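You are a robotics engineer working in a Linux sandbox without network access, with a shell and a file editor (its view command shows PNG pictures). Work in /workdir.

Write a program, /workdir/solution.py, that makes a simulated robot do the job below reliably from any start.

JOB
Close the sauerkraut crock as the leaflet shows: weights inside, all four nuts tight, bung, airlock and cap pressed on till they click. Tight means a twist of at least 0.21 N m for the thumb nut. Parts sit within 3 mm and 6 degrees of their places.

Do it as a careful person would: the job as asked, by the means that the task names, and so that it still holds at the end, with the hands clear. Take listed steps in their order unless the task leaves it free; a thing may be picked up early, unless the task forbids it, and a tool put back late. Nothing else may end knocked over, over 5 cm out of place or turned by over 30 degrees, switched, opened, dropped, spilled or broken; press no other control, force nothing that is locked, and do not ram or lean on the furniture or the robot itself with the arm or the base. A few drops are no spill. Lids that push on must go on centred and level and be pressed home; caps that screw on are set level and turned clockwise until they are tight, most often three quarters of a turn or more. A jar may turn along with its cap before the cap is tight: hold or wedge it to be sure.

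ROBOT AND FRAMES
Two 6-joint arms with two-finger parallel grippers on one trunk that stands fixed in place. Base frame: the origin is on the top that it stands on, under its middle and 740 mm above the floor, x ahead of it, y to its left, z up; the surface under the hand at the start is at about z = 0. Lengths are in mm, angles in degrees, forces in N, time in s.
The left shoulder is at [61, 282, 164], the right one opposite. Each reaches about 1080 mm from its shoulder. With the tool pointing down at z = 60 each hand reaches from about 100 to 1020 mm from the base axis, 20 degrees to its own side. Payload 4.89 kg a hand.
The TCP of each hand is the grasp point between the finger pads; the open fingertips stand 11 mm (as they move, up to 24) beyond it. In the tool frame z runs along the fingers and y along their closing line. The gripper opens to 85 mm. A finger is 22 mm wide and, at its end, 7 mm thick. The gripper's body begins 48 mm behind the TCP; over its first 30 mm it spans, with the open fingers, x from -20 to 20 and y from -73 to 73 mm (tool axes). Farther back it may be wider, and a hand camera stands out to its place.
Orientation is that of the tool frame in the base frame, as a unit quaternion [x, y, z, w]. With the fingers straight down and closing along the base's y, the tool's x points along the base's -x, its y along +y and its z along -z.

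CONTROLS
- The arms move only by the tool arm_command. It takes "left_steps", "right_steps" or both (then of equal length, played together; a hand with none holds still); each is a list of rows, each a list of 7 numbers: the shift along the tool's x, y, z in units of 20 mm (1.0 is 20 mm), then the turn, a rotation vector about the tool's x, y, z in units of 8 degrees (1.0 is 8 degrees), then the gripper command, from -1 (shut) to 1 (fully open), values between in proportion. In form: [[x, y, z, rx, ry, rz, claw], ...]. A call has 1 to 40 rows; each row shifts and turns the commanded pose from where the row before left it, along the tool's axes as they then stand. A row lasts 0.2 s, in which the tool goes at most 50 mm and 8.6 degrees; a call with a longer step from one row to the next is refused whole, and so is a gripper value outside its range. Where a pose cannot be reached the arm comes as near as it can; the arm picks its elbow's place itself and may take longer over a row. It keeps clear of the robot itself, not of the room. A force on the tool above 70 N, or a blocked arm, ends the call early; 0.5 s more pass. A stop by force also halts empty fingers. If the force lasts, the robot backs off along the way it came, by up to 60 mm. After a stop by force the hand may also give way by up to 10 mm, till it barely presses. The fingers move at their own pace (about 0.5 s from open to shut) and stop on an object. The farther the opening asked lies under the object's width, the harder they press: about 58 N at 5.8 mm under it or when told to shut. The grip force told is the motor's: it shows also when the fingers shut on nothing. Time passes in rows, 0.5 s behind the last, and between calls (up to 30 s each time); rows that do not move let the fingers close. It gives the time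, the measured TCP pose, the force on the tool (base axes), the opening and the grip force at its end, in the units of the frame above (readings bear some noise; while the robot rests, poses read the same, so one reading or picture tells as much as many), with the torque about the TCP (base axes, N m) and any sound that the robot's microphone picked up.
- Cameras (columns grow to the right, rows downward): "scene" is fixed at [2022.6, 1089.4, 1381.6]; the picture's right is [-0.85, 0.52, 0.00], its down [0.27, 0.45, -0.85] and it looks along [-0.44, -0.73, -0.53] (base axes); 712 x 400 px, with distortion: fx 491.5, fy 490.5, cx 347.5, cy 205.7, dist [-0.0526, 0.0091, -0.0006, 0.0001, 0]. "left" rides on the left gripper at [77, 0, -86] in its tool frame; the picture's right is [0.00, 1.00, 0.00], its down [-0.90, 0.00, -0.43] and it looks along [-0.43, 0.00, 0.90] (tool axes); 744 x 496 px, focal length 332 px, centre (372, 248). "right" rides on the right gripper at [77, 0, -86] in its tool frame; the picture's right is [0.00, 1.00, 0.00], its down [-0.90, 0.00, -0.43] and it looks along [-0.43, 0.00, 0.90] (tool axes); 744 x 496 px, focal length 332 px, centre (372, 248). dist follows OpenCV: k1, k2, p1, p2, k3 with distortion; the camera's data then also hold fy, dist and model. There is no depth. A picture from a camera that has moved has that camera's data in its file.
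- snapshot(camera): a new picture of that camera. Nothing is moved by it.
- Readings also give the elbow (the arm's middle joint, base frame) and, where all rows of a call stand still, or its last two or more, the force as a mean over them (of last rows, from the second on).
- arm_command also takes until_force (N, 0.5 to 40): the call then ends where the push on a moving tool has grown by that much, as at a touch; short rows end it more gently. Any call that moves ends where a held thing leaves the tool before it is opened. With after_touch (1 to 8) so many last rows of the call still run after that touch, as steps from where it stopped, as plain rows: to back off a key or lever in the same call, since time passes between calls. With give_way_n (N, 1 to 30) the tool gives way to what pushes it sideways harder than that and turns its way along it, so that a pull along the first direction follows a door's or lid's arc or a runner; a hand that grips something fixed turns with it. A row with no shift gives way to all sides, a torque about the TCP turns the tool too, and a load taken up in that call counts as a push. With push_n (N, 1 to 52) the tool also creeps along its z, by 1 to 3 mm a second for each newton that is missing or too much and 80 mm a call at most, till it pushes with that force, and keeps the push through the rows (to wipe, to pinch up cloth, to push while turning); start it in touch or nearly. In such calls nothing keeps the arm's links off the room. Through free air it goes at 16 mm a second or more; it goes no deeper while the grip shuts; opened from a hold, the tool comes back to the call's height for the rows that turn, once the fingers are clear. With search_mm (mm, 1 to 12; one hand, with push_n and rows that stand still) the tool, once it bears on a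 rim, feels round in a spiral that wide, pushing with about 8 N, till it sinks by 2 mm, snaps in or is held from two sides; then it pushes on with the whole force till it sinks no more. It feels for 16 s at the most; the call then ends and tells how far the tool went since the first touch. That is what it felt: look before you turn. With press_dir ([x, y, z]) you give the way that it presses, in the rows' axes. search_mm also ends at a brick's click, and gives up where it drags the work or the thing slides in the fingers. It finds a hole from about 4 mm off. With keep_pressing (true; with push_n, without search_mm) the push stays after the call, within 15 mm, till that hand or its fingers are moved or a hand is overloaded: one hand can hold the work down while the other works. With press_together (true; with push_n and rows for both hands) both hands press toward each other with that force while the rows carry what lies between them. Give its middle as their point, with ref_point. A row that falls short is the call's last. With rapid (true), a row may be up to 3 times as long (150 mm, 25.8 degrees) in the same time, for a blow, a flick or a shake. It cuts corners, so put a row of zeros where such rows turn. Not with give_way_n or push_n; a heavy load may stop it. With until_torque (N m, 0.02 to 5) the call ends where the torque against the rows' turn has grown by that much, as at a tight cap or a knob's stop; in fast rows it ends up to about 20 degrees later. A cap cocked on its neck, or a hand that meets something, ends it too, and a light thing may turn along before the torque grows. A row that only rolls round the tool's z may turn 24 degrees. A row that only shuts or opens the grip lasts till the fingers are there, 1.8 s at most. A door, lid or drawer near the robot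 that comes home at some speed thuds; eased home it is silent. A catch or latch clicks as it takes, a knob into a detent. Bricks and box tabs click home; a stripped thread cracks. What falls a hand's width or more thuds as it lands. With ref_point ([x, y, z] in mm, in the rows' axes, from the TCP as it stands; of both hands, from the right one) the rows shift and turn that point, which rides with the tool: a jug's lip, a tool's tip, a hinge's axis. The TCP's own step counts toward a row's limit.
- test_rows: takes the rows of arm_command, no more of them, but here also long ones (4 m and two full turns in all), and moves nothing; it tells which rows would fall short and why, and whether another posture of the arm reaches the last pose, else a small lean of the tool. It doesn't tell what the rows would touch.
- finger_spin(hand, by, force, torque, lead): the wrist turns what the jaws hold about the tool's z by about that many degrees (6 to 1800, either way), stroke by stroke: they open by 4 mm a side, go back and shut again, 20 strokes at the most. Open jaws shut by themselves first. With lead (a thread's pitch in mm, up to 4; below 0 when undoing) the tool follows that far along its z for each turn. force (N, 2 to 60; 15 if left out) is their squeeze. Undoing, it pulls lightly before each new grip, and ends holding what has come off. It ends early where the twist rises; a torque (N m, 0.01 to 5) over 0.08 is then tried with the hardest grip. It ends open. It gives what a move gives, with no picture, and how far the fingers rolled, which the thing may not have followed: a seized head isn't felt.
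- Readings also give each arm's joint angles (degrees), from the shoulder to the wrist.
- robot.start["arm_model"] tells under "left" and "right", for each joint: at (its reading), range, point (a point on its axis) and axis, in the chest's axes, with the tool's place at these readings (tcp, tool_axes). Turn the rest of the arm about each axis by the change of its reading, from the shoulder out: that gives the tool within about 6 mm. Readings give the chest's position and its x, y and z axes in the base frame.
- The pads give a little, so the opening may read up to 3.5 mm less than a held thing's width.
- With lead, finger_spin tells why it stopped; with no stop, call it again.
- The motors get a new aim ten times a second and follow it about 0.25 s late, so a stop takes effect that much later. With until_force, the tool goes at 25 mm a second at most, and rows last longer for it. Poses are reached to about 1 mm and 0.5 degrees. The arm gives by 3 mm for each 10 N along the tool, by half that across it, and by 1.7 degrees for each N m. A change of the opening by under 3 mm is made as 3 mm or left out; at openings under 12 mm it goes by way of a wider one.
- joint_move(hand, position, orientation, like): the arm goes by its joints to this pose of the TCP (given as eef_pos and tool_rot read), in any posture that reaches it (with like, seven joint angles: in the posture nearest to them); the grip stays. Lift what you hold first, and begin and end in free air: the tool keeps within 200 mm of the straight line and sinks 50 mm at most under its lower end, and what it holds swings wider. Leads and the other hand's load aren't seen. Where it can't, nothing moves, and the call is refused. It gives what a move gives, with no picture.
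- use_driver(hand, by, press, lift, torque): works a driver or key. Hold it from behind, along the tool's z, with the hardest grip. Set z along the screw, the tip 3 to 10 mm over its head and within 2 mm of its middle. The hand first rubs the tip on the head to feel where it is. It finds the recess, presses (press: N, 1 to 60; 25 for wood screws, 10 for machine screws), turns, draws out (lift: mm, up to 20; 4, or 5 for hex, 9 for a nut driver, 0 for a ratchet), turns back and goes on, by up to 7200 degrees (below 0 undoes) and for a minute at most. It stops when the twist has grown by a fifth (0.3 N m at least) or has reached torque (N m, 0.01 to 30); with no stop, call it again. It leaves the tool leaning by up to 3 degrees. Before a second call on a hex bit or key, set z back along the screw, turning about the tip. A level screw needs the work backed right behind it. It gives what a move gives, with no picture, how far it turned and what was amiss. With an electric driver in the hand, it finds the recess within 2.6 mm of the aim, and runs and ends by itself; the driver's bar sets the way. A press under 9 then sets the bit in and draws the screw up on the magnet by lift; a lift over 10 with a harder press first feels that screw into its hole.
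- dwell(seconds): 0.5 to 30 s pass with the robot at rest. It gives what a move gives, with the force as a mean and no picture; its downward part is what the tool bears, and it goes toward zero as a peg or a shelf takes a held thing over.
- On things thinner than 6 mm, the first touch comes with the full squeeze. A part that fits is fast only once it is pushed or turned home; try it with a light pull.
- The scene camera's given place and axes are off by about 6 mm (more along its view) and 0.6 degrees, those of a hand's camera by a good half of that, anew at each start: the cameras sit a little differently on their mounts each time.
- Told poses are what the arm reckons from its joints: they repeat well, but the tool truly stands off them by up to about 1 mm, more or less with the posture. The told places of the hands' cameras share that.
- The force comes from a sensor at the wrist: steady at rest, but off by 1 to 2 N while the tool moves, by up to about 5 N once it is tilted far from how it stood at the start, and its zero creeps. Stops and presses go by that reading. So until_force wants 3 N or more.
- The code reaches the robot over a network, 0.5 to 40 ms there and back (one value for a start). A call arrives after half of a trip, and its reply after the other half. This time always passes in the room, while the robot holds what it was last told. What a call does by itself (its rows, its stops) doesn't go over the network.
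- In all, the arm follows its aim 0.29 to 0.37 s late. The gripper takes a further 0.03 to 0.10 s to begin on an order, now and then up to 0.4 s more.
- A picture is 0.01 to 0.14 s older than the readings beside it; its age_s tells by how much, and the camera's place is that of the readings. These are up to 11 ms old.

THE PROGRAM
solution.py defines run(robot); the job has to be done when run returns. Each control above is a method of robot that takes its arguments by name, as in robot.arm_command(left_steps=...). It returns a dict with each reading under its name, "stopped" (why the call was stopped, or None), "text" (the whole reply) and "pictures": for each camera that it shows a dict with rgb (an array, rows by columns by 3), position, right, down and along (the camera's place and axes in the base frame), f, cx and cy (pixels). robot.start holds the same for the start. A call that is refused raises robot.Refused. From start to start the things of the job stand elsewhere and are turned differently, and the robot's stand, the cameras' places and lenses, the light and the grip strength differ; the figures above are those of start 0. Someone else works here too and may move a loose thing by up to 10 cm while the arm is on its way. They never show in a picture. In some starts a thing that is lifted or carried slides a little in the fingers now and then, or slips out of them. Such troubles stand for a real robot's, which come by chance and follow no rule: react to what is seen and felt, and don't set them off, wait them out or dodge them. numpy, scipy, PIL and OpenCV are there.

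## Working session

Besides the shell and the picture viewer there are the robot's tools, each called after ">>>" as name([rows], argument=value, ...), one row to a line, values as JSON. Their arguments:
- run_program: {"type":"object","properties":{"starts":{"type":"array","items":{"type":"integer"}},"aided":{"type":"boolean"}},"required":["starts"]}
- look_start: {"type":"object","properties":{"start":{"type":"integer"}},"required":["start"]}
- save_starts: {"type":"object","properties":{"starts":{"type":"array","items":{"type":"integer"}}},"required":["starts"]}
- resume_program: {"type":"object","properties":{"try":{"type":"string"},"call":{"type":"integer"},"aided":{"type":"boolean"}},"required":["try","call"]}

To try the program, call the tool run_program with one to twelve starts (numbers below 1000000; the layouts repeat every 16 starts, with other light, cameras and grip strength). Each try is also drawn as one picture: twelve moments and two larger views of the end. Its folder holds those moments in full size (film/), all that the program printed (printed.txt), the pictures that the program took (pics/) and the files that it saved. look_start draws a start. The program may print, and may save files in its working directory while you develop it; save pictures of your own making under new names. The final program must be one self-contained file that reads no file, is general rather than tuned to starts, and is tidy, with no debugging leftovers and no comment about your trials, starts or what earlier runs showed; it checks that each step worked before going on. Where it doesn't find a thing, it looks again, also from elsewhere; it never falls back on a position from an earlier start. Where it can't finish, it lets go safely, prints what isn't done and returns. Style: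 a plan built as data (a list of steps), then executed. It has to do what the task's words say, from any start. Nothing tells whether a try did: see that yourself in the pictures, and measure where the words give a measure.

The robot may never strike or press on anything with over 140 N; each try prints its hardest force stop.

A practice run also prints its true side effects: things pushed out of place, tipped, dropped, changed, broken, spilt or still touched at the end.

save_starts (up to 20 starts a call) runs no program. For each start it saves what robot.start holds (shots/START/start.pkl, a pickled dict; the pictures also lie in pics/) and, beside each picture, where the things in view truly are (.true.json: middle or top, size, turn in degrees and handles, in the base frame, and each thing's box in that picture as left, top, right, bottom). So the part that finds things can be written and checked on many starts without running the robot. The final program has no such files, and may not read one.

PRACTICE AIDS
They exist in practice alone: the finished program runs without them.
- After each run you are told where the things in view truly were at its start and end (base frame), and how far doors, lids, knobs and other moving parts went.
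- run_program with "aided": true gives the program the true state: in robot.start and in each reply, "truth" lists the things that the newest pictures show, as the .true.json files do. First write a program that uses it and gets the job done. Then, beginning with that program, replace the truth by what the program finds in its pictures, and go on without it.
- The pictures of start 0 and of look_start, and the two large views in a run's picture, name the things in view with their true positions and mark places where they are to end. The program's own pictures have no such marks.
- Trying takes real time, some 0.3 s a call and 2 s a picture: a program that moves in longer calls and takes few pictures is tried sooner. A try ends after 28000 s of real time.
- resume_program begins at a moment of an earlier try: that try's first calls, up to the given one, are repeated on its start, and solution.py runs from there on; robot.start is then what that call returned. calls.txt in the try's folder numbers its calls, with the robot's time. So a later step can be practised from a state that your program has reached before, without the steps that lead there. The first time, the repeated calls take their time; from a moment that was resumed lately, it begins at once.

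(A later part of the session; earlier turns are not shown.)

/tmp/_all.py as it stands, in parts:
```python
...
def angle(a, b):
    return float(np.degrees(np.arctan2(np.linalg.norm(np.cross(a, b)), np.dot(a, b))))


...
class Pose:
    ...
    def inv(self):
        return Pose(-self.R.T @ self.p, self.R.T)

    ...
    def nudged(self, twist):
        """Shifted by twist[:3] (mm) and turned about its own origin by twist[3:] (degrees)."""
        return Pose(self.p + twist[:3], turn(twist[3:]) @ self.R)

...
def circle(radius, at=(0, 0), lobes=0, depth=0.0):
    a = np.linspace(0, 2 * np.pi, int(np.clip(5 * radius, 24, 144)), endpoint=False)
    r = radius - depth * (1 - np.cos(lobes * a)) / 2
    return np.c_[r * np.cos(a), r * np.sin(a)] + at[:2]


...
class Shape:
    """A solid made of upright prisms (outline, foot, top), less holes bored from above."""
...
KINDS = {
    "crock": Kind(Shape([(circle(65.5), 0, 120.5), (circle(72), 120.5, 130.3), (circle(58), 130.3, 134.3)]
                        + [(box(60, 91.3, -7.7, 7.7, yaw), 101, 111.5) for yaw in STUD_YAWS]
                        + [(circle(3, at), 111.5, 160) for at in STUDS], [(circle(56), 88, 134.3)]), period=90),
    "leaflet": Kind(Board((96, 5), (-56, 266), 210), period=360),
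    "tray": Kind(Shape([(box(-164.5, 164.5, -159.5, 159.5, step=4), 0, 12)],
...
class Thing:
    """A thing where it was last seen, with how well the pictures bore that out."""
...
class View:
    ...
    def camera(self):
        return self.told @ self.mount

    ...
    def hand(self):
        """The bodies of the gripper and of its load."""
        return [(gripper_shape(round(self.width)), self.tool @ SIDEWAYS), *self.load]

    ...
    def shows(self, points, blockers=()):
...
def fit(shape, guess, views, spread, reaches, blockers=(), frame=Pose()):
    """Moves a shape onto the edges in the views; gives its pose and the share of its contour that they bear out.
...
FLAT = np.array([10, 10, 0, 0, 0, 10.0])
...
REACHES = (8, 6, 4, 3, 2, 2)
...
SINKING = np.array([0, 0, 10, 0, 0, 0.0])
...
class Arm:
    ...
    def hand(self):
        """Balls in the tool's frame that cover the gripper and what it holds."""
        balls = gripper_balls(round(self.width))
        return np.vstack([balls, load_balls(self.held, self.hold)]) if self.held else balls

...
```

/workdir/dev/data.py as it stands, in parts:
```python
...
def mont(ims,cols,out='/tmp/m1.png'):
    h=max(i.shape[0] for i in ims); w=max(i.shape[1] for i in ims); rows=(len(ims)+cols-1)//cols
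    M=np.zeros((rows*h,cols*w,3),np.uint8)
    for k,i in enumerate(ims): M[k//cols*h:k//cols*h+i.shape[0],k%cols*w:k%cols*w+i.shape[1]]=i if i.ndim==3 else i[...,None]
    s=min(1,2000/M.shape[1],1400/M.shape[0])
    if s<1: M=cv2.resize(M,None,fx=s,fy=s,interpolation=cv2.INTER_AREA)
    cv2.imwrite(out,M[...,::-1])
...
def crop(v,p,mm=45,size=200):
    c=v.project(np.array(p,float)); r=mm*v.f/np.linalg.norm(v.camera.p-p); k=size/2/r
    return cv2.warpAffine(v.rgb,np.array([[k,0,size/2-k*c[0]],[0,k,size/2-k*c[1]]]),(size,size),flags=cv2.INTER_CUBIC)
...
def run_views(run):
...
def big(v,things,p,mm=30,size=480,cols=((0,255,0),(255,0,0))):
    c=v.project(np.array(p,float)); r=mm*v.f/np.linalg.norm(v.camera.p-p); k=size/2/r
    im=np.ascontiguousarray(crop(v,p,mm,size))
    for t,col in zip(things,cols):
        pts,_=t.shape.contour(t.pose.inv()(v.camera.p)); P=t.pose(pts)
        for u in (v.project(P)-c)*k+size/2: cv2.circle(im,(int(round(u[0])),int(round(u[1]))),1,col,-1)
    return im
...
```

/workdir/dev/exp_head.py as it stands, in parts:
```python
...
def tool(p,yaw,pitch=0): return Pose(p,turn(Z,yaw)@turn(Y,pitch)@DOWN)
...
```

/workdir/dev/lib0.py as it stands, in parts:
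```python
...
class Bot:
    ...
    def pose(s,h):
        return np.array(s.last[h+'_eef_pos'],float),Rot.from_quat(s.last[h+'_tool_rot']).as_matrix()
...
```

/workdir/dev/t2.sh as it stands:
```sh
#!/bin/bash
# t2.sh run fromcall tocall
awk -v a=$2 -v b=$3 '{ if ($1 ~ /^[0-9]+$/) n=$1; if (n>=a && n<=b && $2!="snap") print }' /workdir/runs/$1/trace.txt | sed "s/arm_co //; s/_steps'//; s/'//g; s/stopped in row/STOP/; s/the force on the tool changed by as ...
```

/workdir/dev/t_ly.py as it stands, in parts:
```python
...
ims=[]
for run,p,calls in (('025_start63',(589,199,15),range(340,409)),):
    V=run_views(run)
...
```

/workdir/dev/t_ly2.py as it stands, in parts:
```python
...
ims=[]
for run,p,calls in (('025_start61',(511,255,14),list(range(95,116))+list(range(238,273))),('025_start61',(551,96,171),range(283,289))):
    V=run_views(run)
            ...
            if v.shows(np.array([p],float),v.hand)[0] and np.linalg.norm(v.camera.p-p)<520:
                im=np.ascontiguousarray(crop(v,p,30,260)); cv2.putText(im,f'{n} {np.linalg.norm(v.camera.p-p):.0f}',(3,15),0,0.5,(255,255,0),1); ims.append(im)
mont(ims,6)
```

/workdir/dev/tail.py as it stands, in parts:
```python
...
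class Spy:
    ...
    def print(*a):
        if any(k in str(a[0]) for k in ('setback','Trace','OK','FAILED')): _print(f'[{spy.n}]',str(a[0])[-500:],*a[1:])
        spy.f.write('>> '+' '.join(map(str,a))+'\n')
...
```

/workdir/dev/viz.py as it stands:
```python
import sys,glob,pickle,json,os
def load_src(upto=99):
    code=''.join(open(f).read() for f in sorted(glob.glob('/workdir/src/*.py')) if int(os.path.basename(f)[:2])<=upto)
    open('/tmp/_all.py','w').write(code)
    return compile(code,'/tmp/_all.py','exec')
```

View /tmp/m1.png

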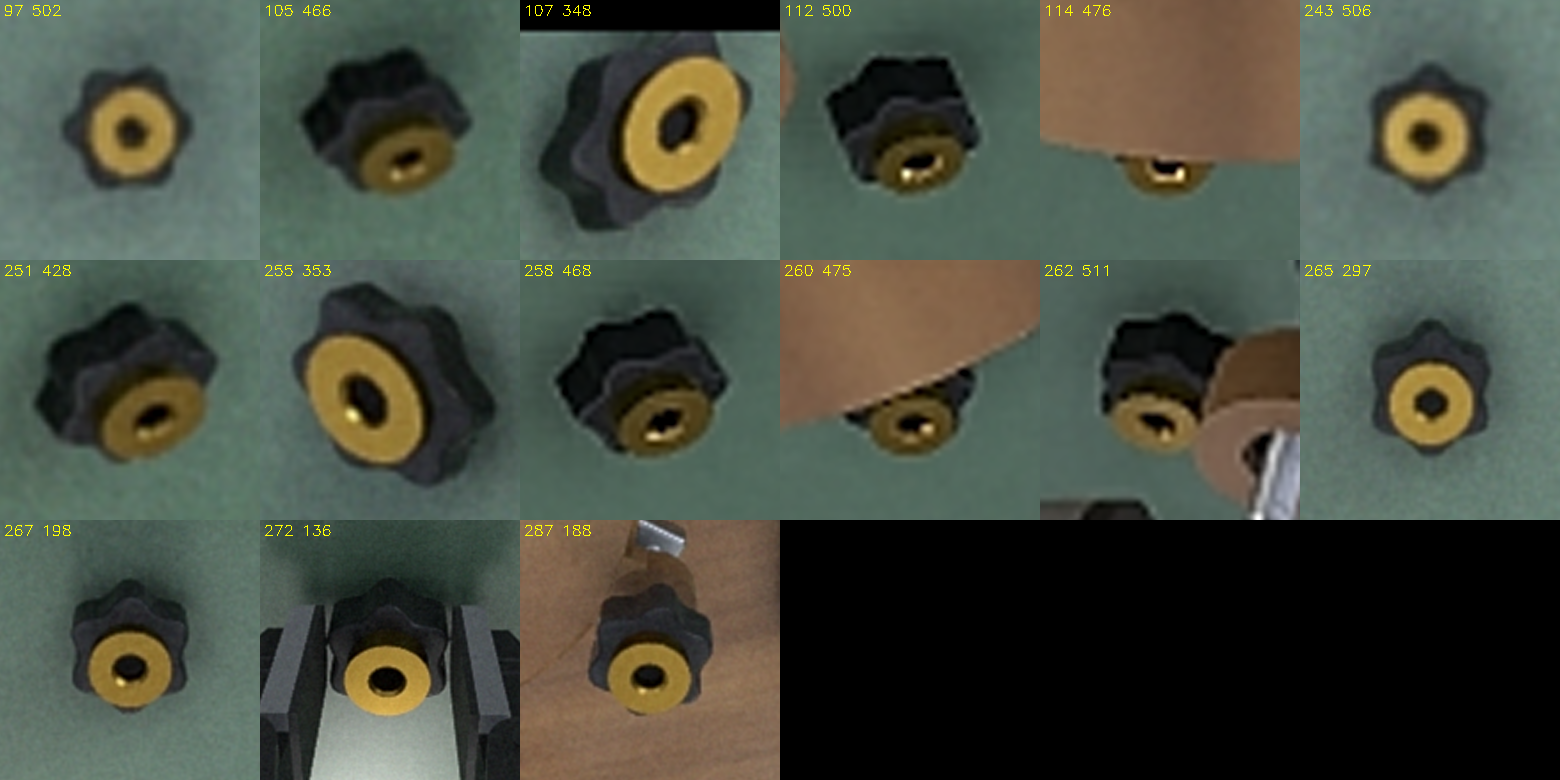

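```bash
cd /workdir; export OMP_NUM_THREADS=1; dev/t2.sh 025_start53 426 500 200 | head -70; cat > dev/t_ly3.py <<'EOF'
from data import *
ims=[]
for run,p,calls in (('025_start53',(540,291,16),list(range(100,130))+list(range(253,299))),('025_start53',(541,297,20),range(305,349))):
    V=run_views(run)
    for n in calls:
        if n in V:
            v=V[n]()
            if v.shows(np.array([p],float),v.hand)[0] and np.linalg.norm(v.camera.p-p)<480:
                im=np.ascontiguousarray(crop(v,p,30,260)); cv2.putText(im,f'{n} {np.linalg.norm(v.camera.p-p):.0f}',(3,15),0,0.5,(255,255,0),1); ims.append(im)
mont(ims,6)
EOF
cd dev; python3 t_ly3.py
```

```text
>>   in hand [ 0.   0.   0.9 -0.  -0.  -0. ] (0.34)
>>   track lid [ 0.1  0.3 -0.3] (0.52) 1
427 {left: 1} p=[446.7,100.5,232.9] w=33.6 g=55.0 [0.1,-1.9,1.2] 
428 {left: 8,uf: 4} p=[446.2,100.2,209.5] w=33.6 g=54.4 [0.8,-1.9,1.4] 
      T airlock cup [439.0,87.0,209.0] yaw -75.0 tilt 1 z [172.0,247.0]
429 {left: 7,uf: 4} p=[446.4,100.7,196.3] w=33.6 g=54.8 [0.7,-1.8,1.2] 
      T crock lid [438.0,88.0,152.0] yaw 91.0 tilt 0 z [137.0,167.0]
      T airlock cup [439.0,88.0,196.0] yaw -75.0 tilt 2 z [158.0,234.0]
>>   touch at [ 0.1  0.2 -4.8]
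>>   pushed to -4.8
>>   setback: the cup does not go to its place
430 {left: 23} p=[450.9,442.2,233.0] w=33.6 g=54.7 [0.9,-0.3,0.0] 
      T airlock cup [451.0,446.0,218.0] yaw -91.0 tilt 89 z [195.0,242.0]
431 {left: 28,uf: 5} p=[451.2,441.8,92.2] w=33.6 g=54.3 [1.3,-0.6,1.1] 
432 {left: 24,uf: 4} p=[483.6,458.1,35.5] w=33.6 g=54.5 [1.4,-0.3,0.6] STOP 24 (left hand): touch
      T airlock cup [483.0,462.0,21.0] yaw -91.0 tilt 90 z [-2.0,45.0]
433 {left: 1} p=[483.5,458.1,35.4] w=44.4 g=0.0 [1.2,-0.3,0.4] 
      T airlock cup [483.0,459.0,21.0] yaw -90.0 tilt 90 z [-1.0,43.0]
434 {left: 6} p=[447.8,441.4,93.5] w=44.4 g=0.1 [2.0,-0.4,0.4] 
435 {left: 1} p=[447.4,441.3,98.7] w=44.4 g=0.1 [0.9,-0.5,0.0] 
436 {left: 19} p=[290.2,307.7,649.6] w=44.4 g=0.1 [1.0,0.1,0.1] 
437 {left: 10} p=[420.2,219.3,399.8] w=44.4 g=0.1 [1.4,0.9,-0.7] 
438 {left: 1} p=[420.1,219.3,399.9] w=85.2 g=0.1 [1.8,0.6,-0.4] 
440 {left: 10} p=[450.0,219.8,410.3] w=85.2 g=0.1 [1.2,0.0,-0.8] 
442 {left: 10} p=[290.0,309.1,650.3] w=85.2 g=0.1 [1.6,-0.2,-0.8] 
443 {right: 10} p=[419.6,-220.9,400.5] w=85.2 g=0.0 [-1.7,-0.4,-0.5] 
445 {right: 10} p=[449.2,-220.2,409.7] w=85.2 g=0.1 [-0.7,-0.2,0.1] 
447 {right: 10} p=[290.1,-308.8,649.9] w=85.2 g=0.3 [-0.3,-0.4,-0.2] 
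>>   leaflet [183.2   7.8  -0. ] -0.5 (0.78)
448 {left: 13} p=[337.1,146.8,265.8] w=85.2 g=0.1 [0.5,-0.4,0.4] 
450 {left: 12} p=[437.2,140.3,243.2] w=85.2 g=0.1 [0.7,-0.4,0.1] 
452 {left: 13} p=[542.4,136.9,266.6] w=85.2 g=0.1 [0.4,-0.2,-0.6] 
454 {left: 24} p=[292.4,311.3,649.7] w=85.2 g=0.1 [0.9,0.1,-0.5] 
455 {right: 17} p=[323.8,106.5,266.7] w=85.2 g=0.1 [-0.1,-1.1,0.4] 
457 {right: 12} p=[405.8,47.1,244.6] w=85.2 g=0.0 [-0.8,-0.5,0.4] 
459 {right: 13} p=[486.9,-18.8,268.3] w=85.2 g=0.1 [-0.8,-0.4,-0.1] 
>>   cup: off by [  33.8  371.9 -185.5],tilt 90.0,turn 0.0 (0.59)
>>   costs [16.9]
461 {right: 19} p=[289.6,-309.1,651.4] w=85.2 g=0.0 [-0.6,-0.7,-0.1] 
462 {left: 14} p=[445.5,481.2,230.0] w=85.2 g=0.0 [0.0,-1.2,1.6] 
464 {left: 28,uf: 8} p=[445.0,478.7,92.7] w=85.2 g=0.0 [0.3,-0.5,1.7] 
>>   recognised [522.3 459.7  20.8] tilt 90 (0.46)
466 {left: 1} p=[447.1,479.0,93.7] w=85.2 g=0.1 [-0.1,-1.0,0.9] 
467 {left: 1} p=[447.1,478.9,93.7] w=44.0 g=0.0 [-0.3,-0.9,1.0] 
468 {left: 18,uf: 5} p=[483.4,463.6,34.7] w=44.0 g=0.1 [0.4,-1.0,1.2] 
469 {left: 1} p=[483.2,463.8,34.8] w=33.6 g=54.8 [0.7,-1.1,1.7] 
>>   in hand [ 2.5 -1.8  0.   0.   0.  -1.7] (0.31)
471 {left: 5,uf: 20} p=[472.2,467.7,52.0] w=33.6 g=54.8 [0.7,-1.3,0.3] 
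      T airlock cup [472.0,464.0,38.0] yaw -88.0 tilt 90 z [16.0,60.0]
472 {left: 6} p=[447.1,477.8,93.3] w=33.6 g=55.0 [0.8,-0.9,0.5] 
      T airlock cup [447.0,474.0,79.0] yaw -88.0 tilt 90 z [58.0,101.0]
473 {left: 24} p=[453.5,116.4,242.0] w=33.6 g=55.3 [-0.2,-1.4,0.7] 
      T airlock cup [447.0,104.0,242.0] yaw -115.0 tilt 2 z [204.0,280.0]
475 {left: 1} p=[444.7,101.0,232.6] w=33.6 g=54.6 [-0.9,-1.3,0.8] 
>>   in hand [0.  0.  0.8 0.  0.  0. ] (0.33)
>>   track lid [ 0.2  0.2 -0.5] (0.49) 1
477 {left: 1} p=[445.3,102.0,232.8] w=33.6 g=54.7 [-0.5,-1.8,0.9] 
478 {left: 9,uf: 4} p=[445.7,101.2,213.5] w=33.6 g=55.3 [-0.2,-1.8,1.5] STOP 9 (left hand): touch
      T airlock cup [439.0,89.0,213.0] yaw -116.0 tilt 2 z [175.0,252.0]
>>   touch at [ 0.7 -0.2 13.8]
479 {left: 8,push_n: 10} p=[445.8,100.8,212.1] w=33.6 g=54.9 [0.4,-7.0,11.0] 
>>   pushed to 12.4
480 {left: 8,push_n: 10,search_mm: 3} p=[445.6,99.5,197.0] w=33.6 g=54.8 [-0.2,-1.3,2.6] the left tool went since the first touch: [0.0,-1.2,-15.1] | STOP 8 (left hand): it sank and bears again,or is 
      T rubber bung [438.0,89.0,166.0] yaw 99.0 tilt 0 z [154.0,177.0]
      T airlock cup [438.0,87.0,196.0] yaw -117.0 tilt 4 z [158.0,235.0]
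>>   searched to [ 0.6 -1.9 -2.7]
481 {left: 1} p=[445.5,99.5,197.0] w=44.4 g=0.1 [-0.1,-1.7,0.8] 
      T airlock cup [438.0,89.0,196.0] yaw -114.0 tilt 0 z [158.0,233.0]
482 {left: 6} p=[445.2,98.9,267.0] w=44.4 g=0.2 [-0.3,-1.5,0.1] 
483 {left: 19} p=[427.9,89.7,290.0] w=44.4 g=0.0 [0.8,-0.1,-0.2] 
```

View /tmp/m1.png

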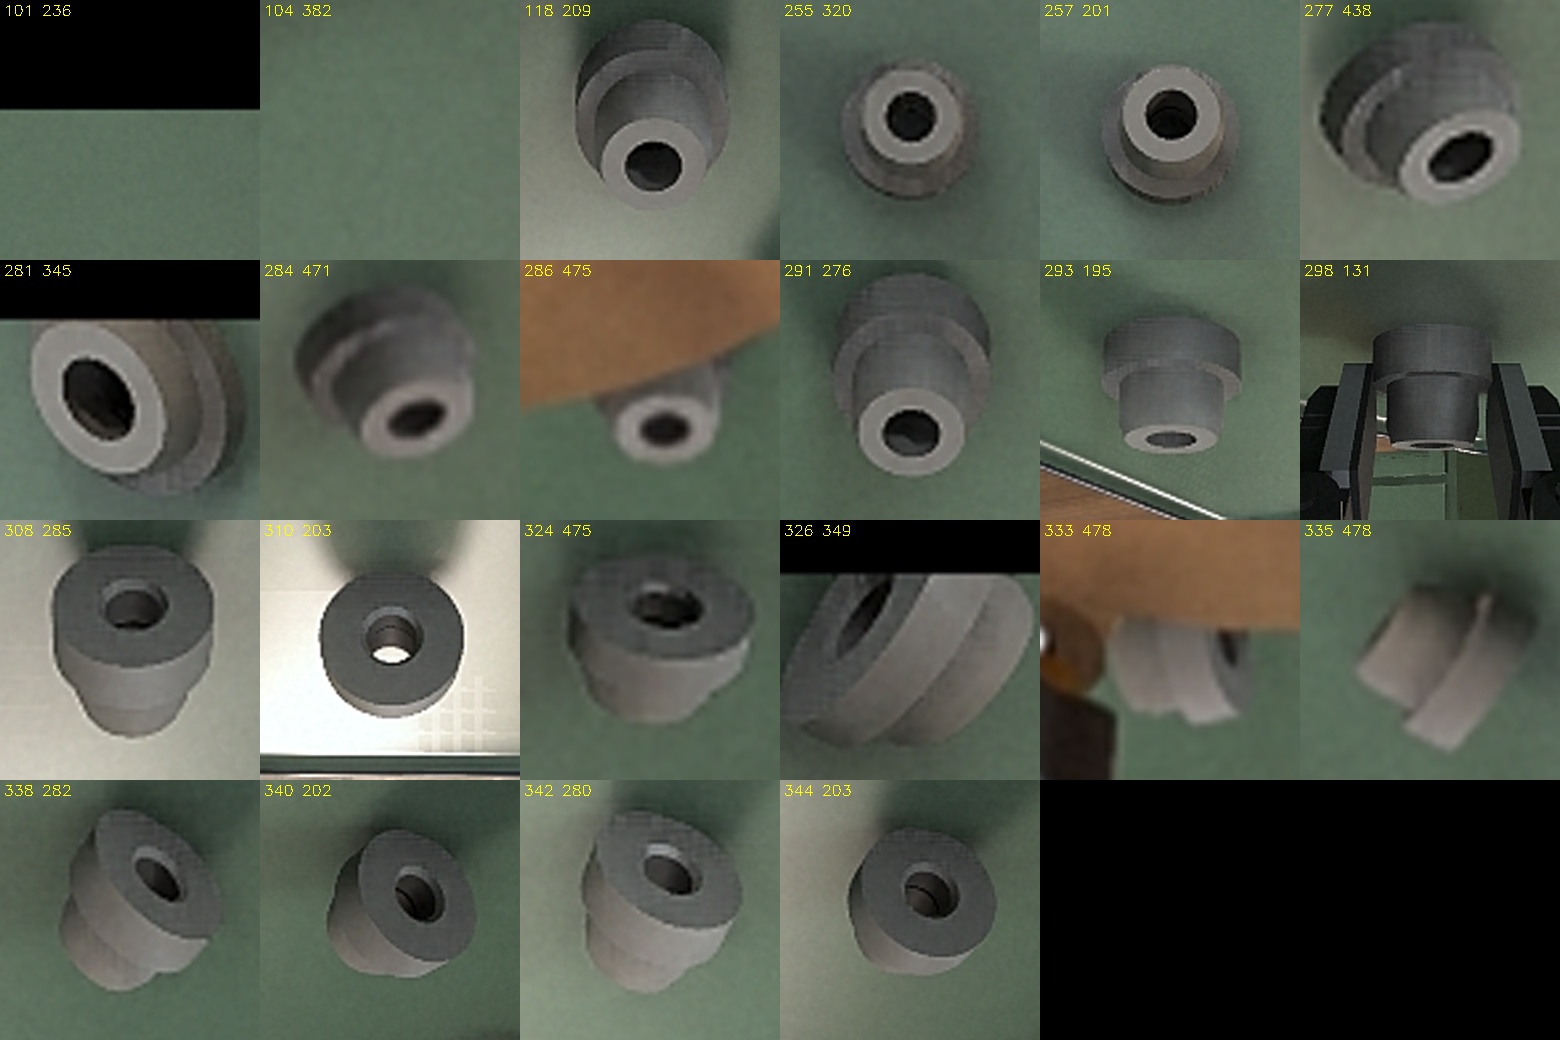

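```bash
cd /workdir; cat > dev/touch_stats.py <<'EOF'
import sys,re,glob,collections
import numpy as np
S=collections.defaultdict(list)
for run in sys.argv[1:]:
    step='';rec=None;hand=[]
    for l in open(run+'/trace.txt'):
        if l.startswith('>> ') and l[3]!=' ' and 'MISCH' not in l: step=l[3:].strip()
        k=next((k for k in ('weight','gasket','airlock cup','float','the cap','bung','nut','lid') if k in step),None)
        nums=[float(x) for x in re.findall(r'-?\d+\.\d*',l)]
        if '>>   in hand' in l: hand.append((nums[:3],nums[-1]))
        if 'touch at' in l: rec=[run[-10:],nums[2],None,None,hand[-2:]]; S[k].append(rec)
        if 'pushed to' in l: rec[2]=nums[0]
        if 'searched to' in l: rec[3]=nums[2]
for k,L in S.items():
    f=np.array([r[3] if r[3] is not None else r[2] for r in L]); print(k,len(L),'final mean %.1f sd %.1f min %.1f max %.1f'%(f.mean(),f.std(),f.min(),f.max()),'searched',sum(r[3] is not None for r in L))
for r in S['airlock cup']: print(r)
EOF
python3 dev/touch_stats.py runs/020_* runs/021_* runs/025_*
```

```text
weight 24 final mean -0.5 sd 0.7 min -2.3 max 0.5 searched 0
gasket 20 final mean 0.6 sd 0.7 min -0.5 max 2.4 searched 0
lid 20 final mean 0.3 sd 0.3 min -0.5 max 0.8 searched 0
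nut 80 final mean -0.6 sd 0.3 min -1.2 max 0.1 searched 8
bung 20 final mean -1.3 sd 1.1 min -2.4 max 1.9 searched 1
airlock cup 22 final mean 1.4 sd 9.9 min -4.8 max 35.5 searched 10
float 18 final mean -0.8 sd 0.7 min -2.3 max -0.1 searched 0
the cap 18 final mean -0.5 sd 0.2 min -1.0 max -0.2 searched 0
['21_start33', -0.8, -1.0, None, [([-0.0, 0.0, -0.1], 0.45), ([-0.0, 0.0, 0.2], 0.63)]]
['21_start34', 12.2, 1.2, None, [([-0.0, 0.0, 0.2], 0.5), ([-0.1, -0.0, 0.0], 0.41)]]
['21_start35', 14.6, -1.9, None, [([-0.0, 0.0, -0.0], 0.44), ([-0.0, -0.0, -0.0], 0.61)]]
['21_start36', 36.0, 35.8, 35.5, [([2.4, 0.0, -2.4], 0.31), ([-0.1, -0.0, -0.1], 0.6)]]
['21_start36', 35.2, 34.3, 29.0, [([-0.1, -0.0, -0.1], 0.6), ([-0.0, 0.0, -0.0], 0.61)]]
['21_start36', 31.5, 30.2, 0.6, [([-0.0, 0.0, -0.0], 0.61), ([-0.0, 0.0, -0.0], 0.58)]]
['21_start38', 14.6, 7.2, -1.2, [([-0.0, -0.0, 0.3], 0.48), ([0.0, -0.0, 0.0], 0.6)]]
['21_start39', -1.1, -1.4, None, [([-0.0, -0.0, -0.1], 0.52), ([0.0, -0.0, 0.0], 0.74)]]
['21_start40', -1.6, -1.9, None, [([0.0, -0.0, 0.1], 0.53), ([0.0, -0.0, 0.0], 0.67)]]
['21_start42', 16.0, 4.8, -2.2, [([0.0, -0.0, -0.1], 0.5), ([-0.0, -0.0, -0.0], 0.55)]]
['21_start43', 15.9, 15.4, -1.7, [([-0.3, 0.0, 0.6], 0.56), ([-0.3, 0.0, -0.3], 0.69)]]
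['21_start44', 16.0, 11.0, -0.8, [([-0.0, -0.0, 0.1], 0.42), ([-0.0, 0.0, -0.0], 0.55)]]
['21_start46', -0.8, -1.0, None, [([0.0, -0.0, 0.2], 0.43), ([0.0, -0.0, 0.0], 0.65)]]
['25_start48', 14.8, -1.4, None, [([0.2, 1.1, 0.0], 0.68), ([-0.0, 0.0, 0.0], 0.73)]]
['25_start50', 15.0, -1.5, None, [([-0.4, 1.0, 0.0], 0.59), ([0.0, 0.0, -0.0], 0.65)]]
['25_start53', -4.8, -4.8, None, [([3.9, -1.9, 0.0], 0.33), ([0.0, 0.0, 0.9], 0.34)]]
['25_start53', 13.8, 12.4, -2.7, [([2.5, -1.8, 0.0], 0.31), ([0.0, 0.0, 0.8], 0.33)]]
['25_start54', -1.1, -1.2, None, [([-0.6, -0.8, 0.0], 0.61), ([-0.0, -0.0, -0.0], 0.67)]]
['25_start57', -1.0, -1.2, None, [([-0.4, 0.2, 0.0], 0.61), ([-0.0, 0.0, -0.0], 0.58)]]
['25_start59', -1.3, -1.5, None, [([0.8, 0.5, 0.0], 0.73), ([-0.0, 0.0, -0.1], 0.68)]]
['25_start61', 13.9, 9.0, -3.7, [([1.2, 0.3, 0.0], 0.46), ([0.0, -0.0, 0.1], 0.49)]]
['25_start63', 12.8, 4.2, -4.5, [([2.3, -0.6, 0.0], 0.42), ([0.0, -0.0, 0.1], 0.41)]]
```

```bash
cd /workdir; export OMP_NUM_THREADS=1; grep -h "T airlock cup" runs/025_start61/trace.txt | head -8; cat > dev/t_ly4.py <<'EOF'
from data import *
ims=[]
for run in ('025_start53','025_start63','025_start61','025_start59'):
    V=run_views(run); N=sorted(V)
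    held=[n for n in N if V[n].held=='cup']; i=N.index(held[0])
    for n in (N[i-2],N[i-1],N[i+1]):
        v=V[n](); h=V[held[0]]()
        hold=h.held.pose.inv()@h.tool
        vv=V[N[i-1]]() if n!=N[i+1] else v
        t=Thing('cup',vv.tool@hold.inv())
        im=big(v,[t],t.middle,55,420); cv2.putText(im,f'{run} {n}',(3,15),0,0.5,(255,255,0),1); ims.append(im)
mont([ims[3*j+i] for i in range(3) for j in range(4)],4)
EOF
cd dev; python3 t_ly4.py
```

```text
      T airlock cup [533.0, 361.0, 21.0] yaw -24.0 tilt 90 z [4.0, 38.0]
      T airlock cup [533.0, 359.0, 21.0] yaw -109.0 tilt 90 z [1.0, 41.0]
      T airlock cup [524.0, 361.0, 38.0] yaw -111.0 tilt 90 z [18.0, 58.0]
      T airlock cup [500.0, 370.0, 81.0] yaw -111.0 tilt 90 z [61.0, 101.0]
      T airlock cup [504.0, 49.0, 243.0] yaw 53.0 tilt 1 z [205.0, 281.0]
      T airlock cup [496.0, 34.0, 230.0] yaw 53.0 tilt 1 z [192.0, 268.0]
      T airlock cup [497.0, 33.0, 213.0] yaw 53.0 tilt 1 z [175.0, 251.0]
      T airlock cup [497.0, 33.0, 208.0] yaw 53.0 tilt 1 z [171.0, 246.0]
```

View /tmp/m1.png

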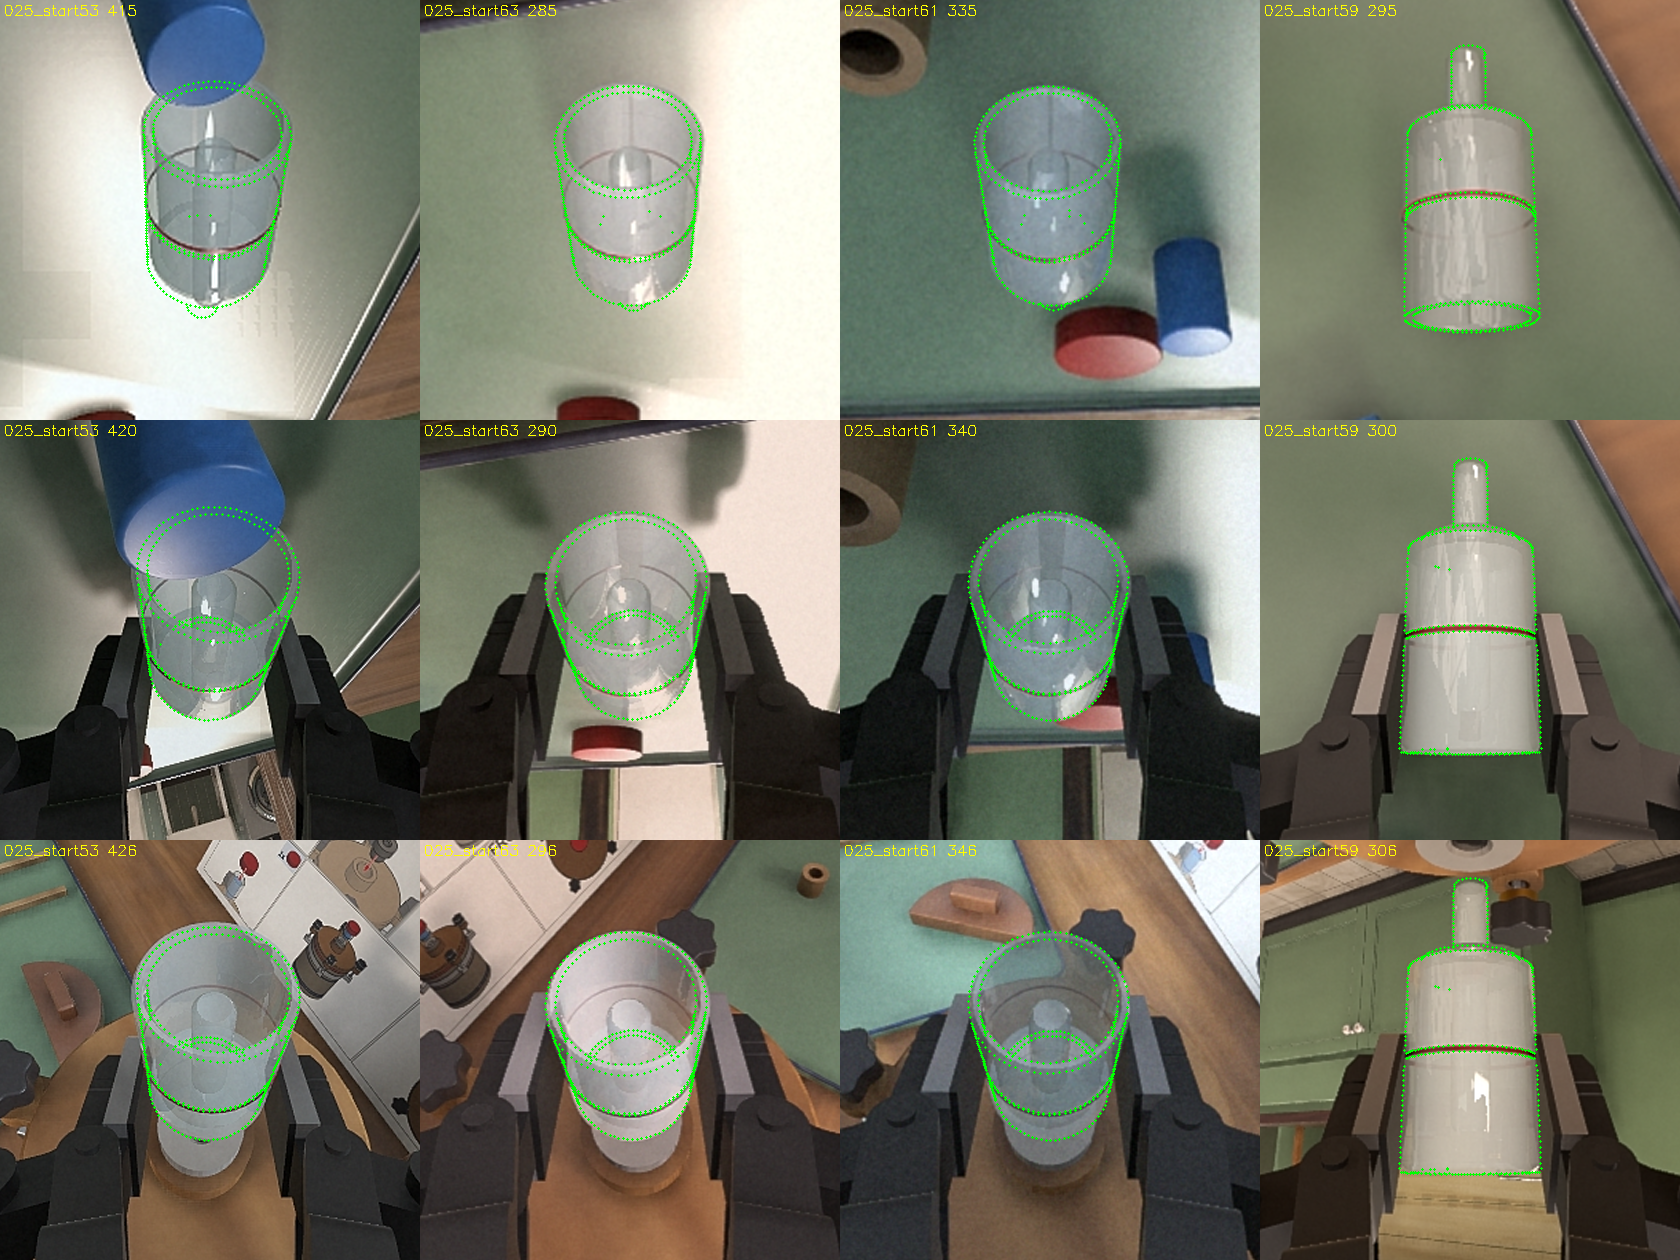

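```bash
cd /workdir; export OMP_NUM_THREADS=1; cat > dev/t_cup5.py <<'EOF'
from data import *
body=[(circle(4.8), 0, 23.5), (circle(13.5), 23.5, 26), (circle(16.8), 26, 49), (circle(16.8), 50.4, 76)]
M={'now':KINDS['cup'].shape,'solid':Shape(body),'shallow':Shape(body,[(circle(14.7),66,76)])}
rng=np.random.default_rng(0)
for run in sorted(glob.glob('/workdir/runs/02[15]_*')):
    run=os.path.basename(run); V=run_views(run); N=sorted(V)
    held=[n for n in N if V[n].held=='cup']
    if not held: continue
    i=N.index(held[0]); v=V[N[i+1]](); v0=V[N[i-1]](); hold=v.held.pose.inv()@v.tool
    out=f'{run[-2:]} look {angle(v.held.pose.axis,v.camera.p-v.held.middle):4.0f} '
    for k,sh in M.items():
        p0,s0=fit(sh,v0.tool@hold.inv(),[v0],FLAT,REACHES)
        p,s=fit(sh,v.held.pose,[v],SINKING,(12,*REACHES))
        null=max(fit(sh,v.held.pose.nudged(np.r_[0,0,0,v.tool.R[:,1]*a]),[v],SINKING,(12,*REACHES))[1] for a in (-20,20))
        out+=f'| {k} {s0:.2f} {s:.2f} dz {(v0.tool@hold.inv()).inv()(p0.p)[2]:4.1f} {p.p[2]-v.held.pose.p[2]:4.1f} null {null:.2f} '
    print(out)
EOF
cd dev; python3 t_cup5.py
```

```text
33 look   35 | now 0.51 0.63 dz -0.0 -0.2 null 0.30 | solid 0.58 0.60 dz  0.0 -0.8 null 0.34 | shallow 0.48 0.59 dz -0.0 -0.2 null 0.30 
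34 look   22 | now 0.43 0.41 dz  0.2 -0.1 null 0.18 | solid 0.54 0.52 dz  0.1 -0.1 null 0.09 | shallow 0.46 0.42 dz  0.2 -0.1 null 0.12 
35 look   79 | now 0.62 0.61 dz  0.0  0.1 null 0.19 | solid 0.64 0.62 dz -0.1 -0.1 null 0.19 | shallow 0.62 0.61 dz -0.0  0.1 null 0.18 
36 look   79 | now 0.75 0.60 dz -0.0  0.1 null 0.20 | solid 0.77 0.61 dz -0.1 -0.0 null 0.21 | shallow 0.75 0.60 dz -0.0  0.1 null 0.21 
38 look   92 | now 0.66 0.60 dz -0.0 -0.0 null 0.25 | solid 0.68 0.61 dz -0.0 -0.0 null 0.26 | shallow 0.67 0.61 dz -0.0 -0.0 null 0.26 
39 look   78 | now 0.73 0.74 dz  0.0 -0.1 null 0.20 | solid 0.76 0.77 dz -0.1 -0.1 null 0.20 | shallow 0.73 0.74 dz -0.0 -0.1 null 0.19 
40 look   78 | now 0.67 0.67 dz  0.0 -0.0 null 0.18 | solid 0.68 0.70 dz -0.1 -0.1 null 0.18 | shallow 0.67 0.67 dz -0.0  0.0 null 0.18 
42 look   94 | now 0.62 0.55 dz -0.0  0.0 null 0.30 | solid 0.63 0.55 dz -0.0  0.0 null 0.29 | shallow 0.62 0.55 dz -0.0  0.0 null 0.30 
43 look   79 | now 0.79 0.69 dz  0.0  0.4 null 0.27 | solid 0.81 0.70 dz -0.1  0.3 null 0.28 | shallow 0.79 0.69 dz  0.0  0.4 null 0.27 
44 look   87 | now 0.52 0.55 dz  0.0  0.0 null 0.34 | solid 0.53 0.56 dz  0.0  0.0 null 0.34 | shallow 0.53 0.56 dz  0.0  0.0 null 0.34 
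46 look   79 | now 0.56 0.65 dz  0.0 -0.0 null 0.26 | solid 0.58 0.69 dz -0.1 -0.2 null 0.26 | shallow 0.56 0.65 dz  0.0 -0.0 null 0.26 
48 look   79 | now 0.68 0.73 dz  0.0  0.0 null 0.29 | solid 0.70 0.75 dz -0.1 -0.1 null 0.29 | shallow 0.68 0.73 dz -0.0  0.0 null 0.29 
50 look   97 | now 0.59 0.65 dz  0.0 -0.0 null 0.27 | solid 0.60 0.66 dz -0.0 -0.0 null 0.27 | shallow 0.60 0.66 dz  0.0 -0.0 null 0.27 
53 look   27 | now 0.38 0.34 dz -0.4  0.9 null 0.15 | solid 0.48 0.39 dz -1.8  0.7 null 0.24 | shallow 0.37 0.33 dz -1.1  0.8 null 0.17 
54 look   80 | now 0.61 0.67 dz  0.0 -0.0 null 0.25 | solid 0.62 0.71 dz -0.0 -0.1 null 0.26 | shallow 0.62 0.68 dz  0.0 -0.0 null 0.26 
57 look   78 | now 0.61 0.58 dz -0.0 -0.0 null 0.19 | solid 0.62 0.61 dz -0.2 -0.2 null 0.19 | shallow 0.61 0.58 dz  0.0 -0.0 null 0.19 
59 look   80 | now 0.73 0.68 dz  0.0 -0.1 null 0.30 | solid 0.75 0.71 dz -0.1 -0.1 null 0.30 | shallow 0.73 0.68 dz  0.0 -0.1 null 0.30 
61 look   23 | now 0.46 0.49 dz -0.0  0.1 null 0.27 | solid 0.57 0.60 dz -0.1  0.0 null 0.17 | shallow 0.47 0.50 dz -0.0  0.1 null 0.18 
63 look   22 | now 0.42 0.41 dz  0.0  0.1 null 0.19 | solid 0.49 0.53 dz -0.2  0.2 null 0.16 | shallow 0.41 0.42 dz  0.0  0.1 null 0.16 
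```

```bash
cd /workdir; export OMP_NUM_THREADS=1; cat dev/bench_survey.py; cat dev/bench_rec.py; for s in 48 53 54 57 61 63 50 59; do echo -n "$s: "; awk '/MISCHIEF/{exit} /^   S (cup|bung)/{printf "%s  ", $0}' runs/025_start$s/trace.txt; echo; done
```

```text
import sys; sys.path.insert(0,'/workdir/dev')
from data import *
import re,ast,time
for run in sys.argv[1:]:
    L=open(f'/workdir/runs/{run}/trace.txt').read().split('==== step 1 ')[0].split('\n')
    snaps=[int(l.split()[0]) for l in L if re.match(r'\d+ snap',l)][-10:]
    truth=[(NAME[m[1]],np.array(ast.literal_eval(m[2])),m[4]) for m in (re.match(r'\s+T (.*?) (\[.*?\]) yaw (\S+) tilt (\S+)',l) for l in L) if m and m[1] in NAME]
    job=job_of(run,1); V=run_views(run); views=[V[n]() for i,n in enumerate(snaps) if i not in (0,2)]
    for v in views[2:]: v.mount=job.arms[v.side=='right'].mount
    job.others=[t for t in job.others if t.kind=='leaflet']; t0=time.time(); job.take_stock(views); out=[]
    for t in job.others:
        if t.kind in ('leaflet','stand','tray'): continue
        c=t.pose(t.shape.bounds.mean(0)); e=min((np.linalg.norm(c-p) for k,p,_ in truth if k==t.kind),default=99)
        if e>4 or t.score<0.5: out.append(f'{t.kind} e={e:.0f} s={t.score:.2f}')
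    print(run,len(job.others),f'{time.time()-t0:.0f}s',out,flush=True)
import sys; sys.path.insert(0,'/workdir/dev')
from data import *
import re,ast
def cases(runs):
    out=[]
    for run in runs:
        L=open(f'/workdir/runs/{run}/trace.txt').read().split('\n'); snaps=[]; step=None; truth={}
        for l in L:
            m=re.match(r'==== step (\d+)',l)
            if m: step=int(m[1])
            m=re.match(r'(\d+) snap',l)
            if m: snaps.append(int(m[1]))
            m=re.match(r'\s+T (.*?) (\[.*?\]) yaw (\S+) tilt (\S+)',l)
            if m and m[1] in NAME: truth.setdefault(NAME[m[1]],[]).append((np.array(ast.literal_eval(m[2])),float(m[4]) if m[4]!='None' else 0))
            if l.startswith('>>   recognised'):
                kind={2:'weight',3:'weight',4:'gasket',5:'lid',6:'nut',7:'nut',8:'nut',9:'nut',11:'bung',12:'cup',13:'float',14:'cap'}[step]
                out.append((run,step,kind,snaps[-2:],[t for t in truth[kind] if t[0][2]<45],l))
    return out
RUNS=[f'021_start{s}' for s in (33,34,35,36,38,39,40,42,43,44,46,47)]
if __name__=='__main__':
    kinds=sys.argv[1].split(',')
    for run,step,kind,sn,T,l in cases(RUNS):
        if kind not in kinds: continue
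        job=job_of(run,step); V=run_views(run); views=[V[n]() for n in sn]
        parts=[t for t in job.others if t.kind==kind]
        part=min(parts,key=lambda t:np.linalg.norm(t.middle-views[1].tool(70*Z)))
        known=[t for t in job.stack+job.others if t is not part]
        import time; t0=time.time()
        found=find(kind,views,known,square(part.middle,140))
        seen=max(found,key=score_of,default=None)
        c=seen.pose(seen.shape.bounds.mean(0)) if seen else np.zeros(3)
        tr=min(T,key=lambda t:np.linalg.norm(t[0]-c))
        e=np.linalg.norm(c-tr[0]); bad=e>4 or abs(seen.pose.tilt-tr[1])>15
        if bad or '-v' in sys.argv: print(run,kind,sn,'err %.1f'%e,'tilt %.0f/%.0f'%(seen.pose.tilt if seen else -1,tr[1]),'score %.2f'%(seen.score if seen else 0),len(found),'t %.1f'%(time.time()-t0),'BAD'*int(bad))
48:    S bung [445.8 201.5  15.5] yaw 2 tilt 0 0.82     S cup [530.1 343.1  20.8] yaw -158 tilt 90 0.52  
53:    S cup [566.3 452.6  20.8] yaw -31 tilt 90 0.58     S bung [365.7 399.7  14.5] yaw 177 tilt 68 0.56  
54:    S bung [450.6 203.7  15.5] yaw 1 tilt 0 0.68     S cup [436.6 256.6  20.8] yaw 144 tilt 90 0.50  
57:    S bung [378.6 304.9  11.5] yaw 1 tilt 0 0.65     S cup [538.4 466.2  20.8] yaw 135 tilt 90 0.46  
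61:    S bung [387.  244.5  15.5] yaw 3 tilt 0 0.66     S cup [535.4 361.2  20.8] yaw -26 tilt 90 0.53  
63:    S bung [470.4 164.8  15.5] yaw 3 tilt 0 0.80     S cup [460.5 353.1  20.8] yaw -6 tilt 90 0.54  
50:    S bung [352.7 200.7  11.5] yaw 1 tilt 0 0.70     S cup [465.5 376.2  20.8] yaw -42 tilt 90 0.48  
59:    S bung [411.1 268.8  15.5] yaw 2 tilt 0 0.75     S cup [494.3 511.4  20.8] yaw 6 tilt 90 0.51  
```

```bash
cd /workdir; export OMP_NUM_THREADS=1; grep -h -n "T thumb nut" runs/025_start59/trace.txt | sed -n 5,16p; grep -n "recognised" runs/025_start59/trace.txt | head; cat > dev/t_ly5.py <<'EOF'
from data import *
ims=[]
for run,kind,k in (('025_start59','nut',0),('025_start53','nut',2),('025_start53','nut',3),('025_start57','nut',3),('025_start53','bung',0),('025_start53','bung',1)):
    V=run_views(run); N=sorted(V)
    L=open(f'/workdir/runs/{run}/trace.txt').read().split('\n')
    firsts=[n for a,n in zip(N,N[1:]) if V[n].held==kind and V[a].held!=kind]
    firsts=firsts[-4:] if kind=='nut' else firsts[:1]+firsts[-1:]
    n1=firsts[k]; i=N.index(n1); h=V[n1](); hold=h.held.pose.inv()@h.tool
    t0=Thing(kind,V[N[i-1]]().tool@hold.inv())
    for n,t in ((N[i-2],t0),(N[i-1],t0)):
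        v=V[n](); im=big(v,[t],t.middle,24,400); cv2.putText(im,f'{run} {n} tilt {t.pose.tilt:.0f}',(3,15),0,0.5,(255,255,0),1); ims.append(im)
mont(ims,4)
EOF
cd dev; python3 t_ly5.py
```

```text
188:      T thumb nut [482.0, 326.0, 32.0] yaw -6.0 tilt 1 z [22.0, 42.0]
191:      T thumb nut [491.0, 349.0, 75.0] yaw -6.0 tilt 1 z [65.0, 86.0]
193:      T thumb nut [502.0, 312.0, 204.0] yaw -82.0 tilt 60 z [184.0, 225.0]
195:      T thumb nut [502.0, 313.0, 108.0] yaw -82.0 tilt 60 z [87.0, 128.0]
197:      T thumb nut [536.0, 308.0, 19.0] yaw -101.0 tilt 90 z [-1.0, 39.0]
279:      T thumb nut [546.0, 306.0, 37.0] yaw -101.0 tilt 89 z [17.0, 57.0]
281:      T thumb nut [570.0, 302.0, 80.0] yaw -101.0 tilt 89 z [60.0, 100.0]
283:      T thumb nut [600.0, 188.0, 262.0] yaw -97.0 tilt 1 z [252.0, 272.0]
286:      T thumb nut [587.0, 197.0, 189.0] yaw -97.0 tilt 0 z [179.0, 200.0]
292:      T thumb nut [588.0, 198.0, 174.0] yaw -97.0 tilt 0 z [163.0, 184.0]
294:      T thumb nut [588.0, 198.0, 170.0] yaw -97.0 tilt 0 z [160.0, 180.0]
297:      T thumb nut [588.0, 198.0, 165.0] yaw -97.0 tilt 0 z [155.0, 175.0]
92:>>   recognised [ 496.4 -243.4   12. ] tilt 0 (0.81)
135:>>   recognised [623.9 -89.7   4. ] tilt 0 (0.72)
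180:>>   recognised [479.4 318.1   4. ] tilt 0 (0.77)
207:>>   recognised [437.9 481.1   4. ] tilt 0 (0.84)
271:>>   recognised [525.8 310.6  18.7] tilt 90 (0.62)
315:>>   recognised [550.9 392.2   4. ] tilt 0 (0.77)
359:>>   recognised [621.  305.4   4. ] tilt 0 (0.79)
403:>>   recognised [640.  360.4   4. ] tilt 0 (0.79)
446:>>   recognised [411.  269.1   4. ] tilt 0 (0.85)
512:>>   recognised [458.6 530.   20.8] tilt 90 (0.51)
```

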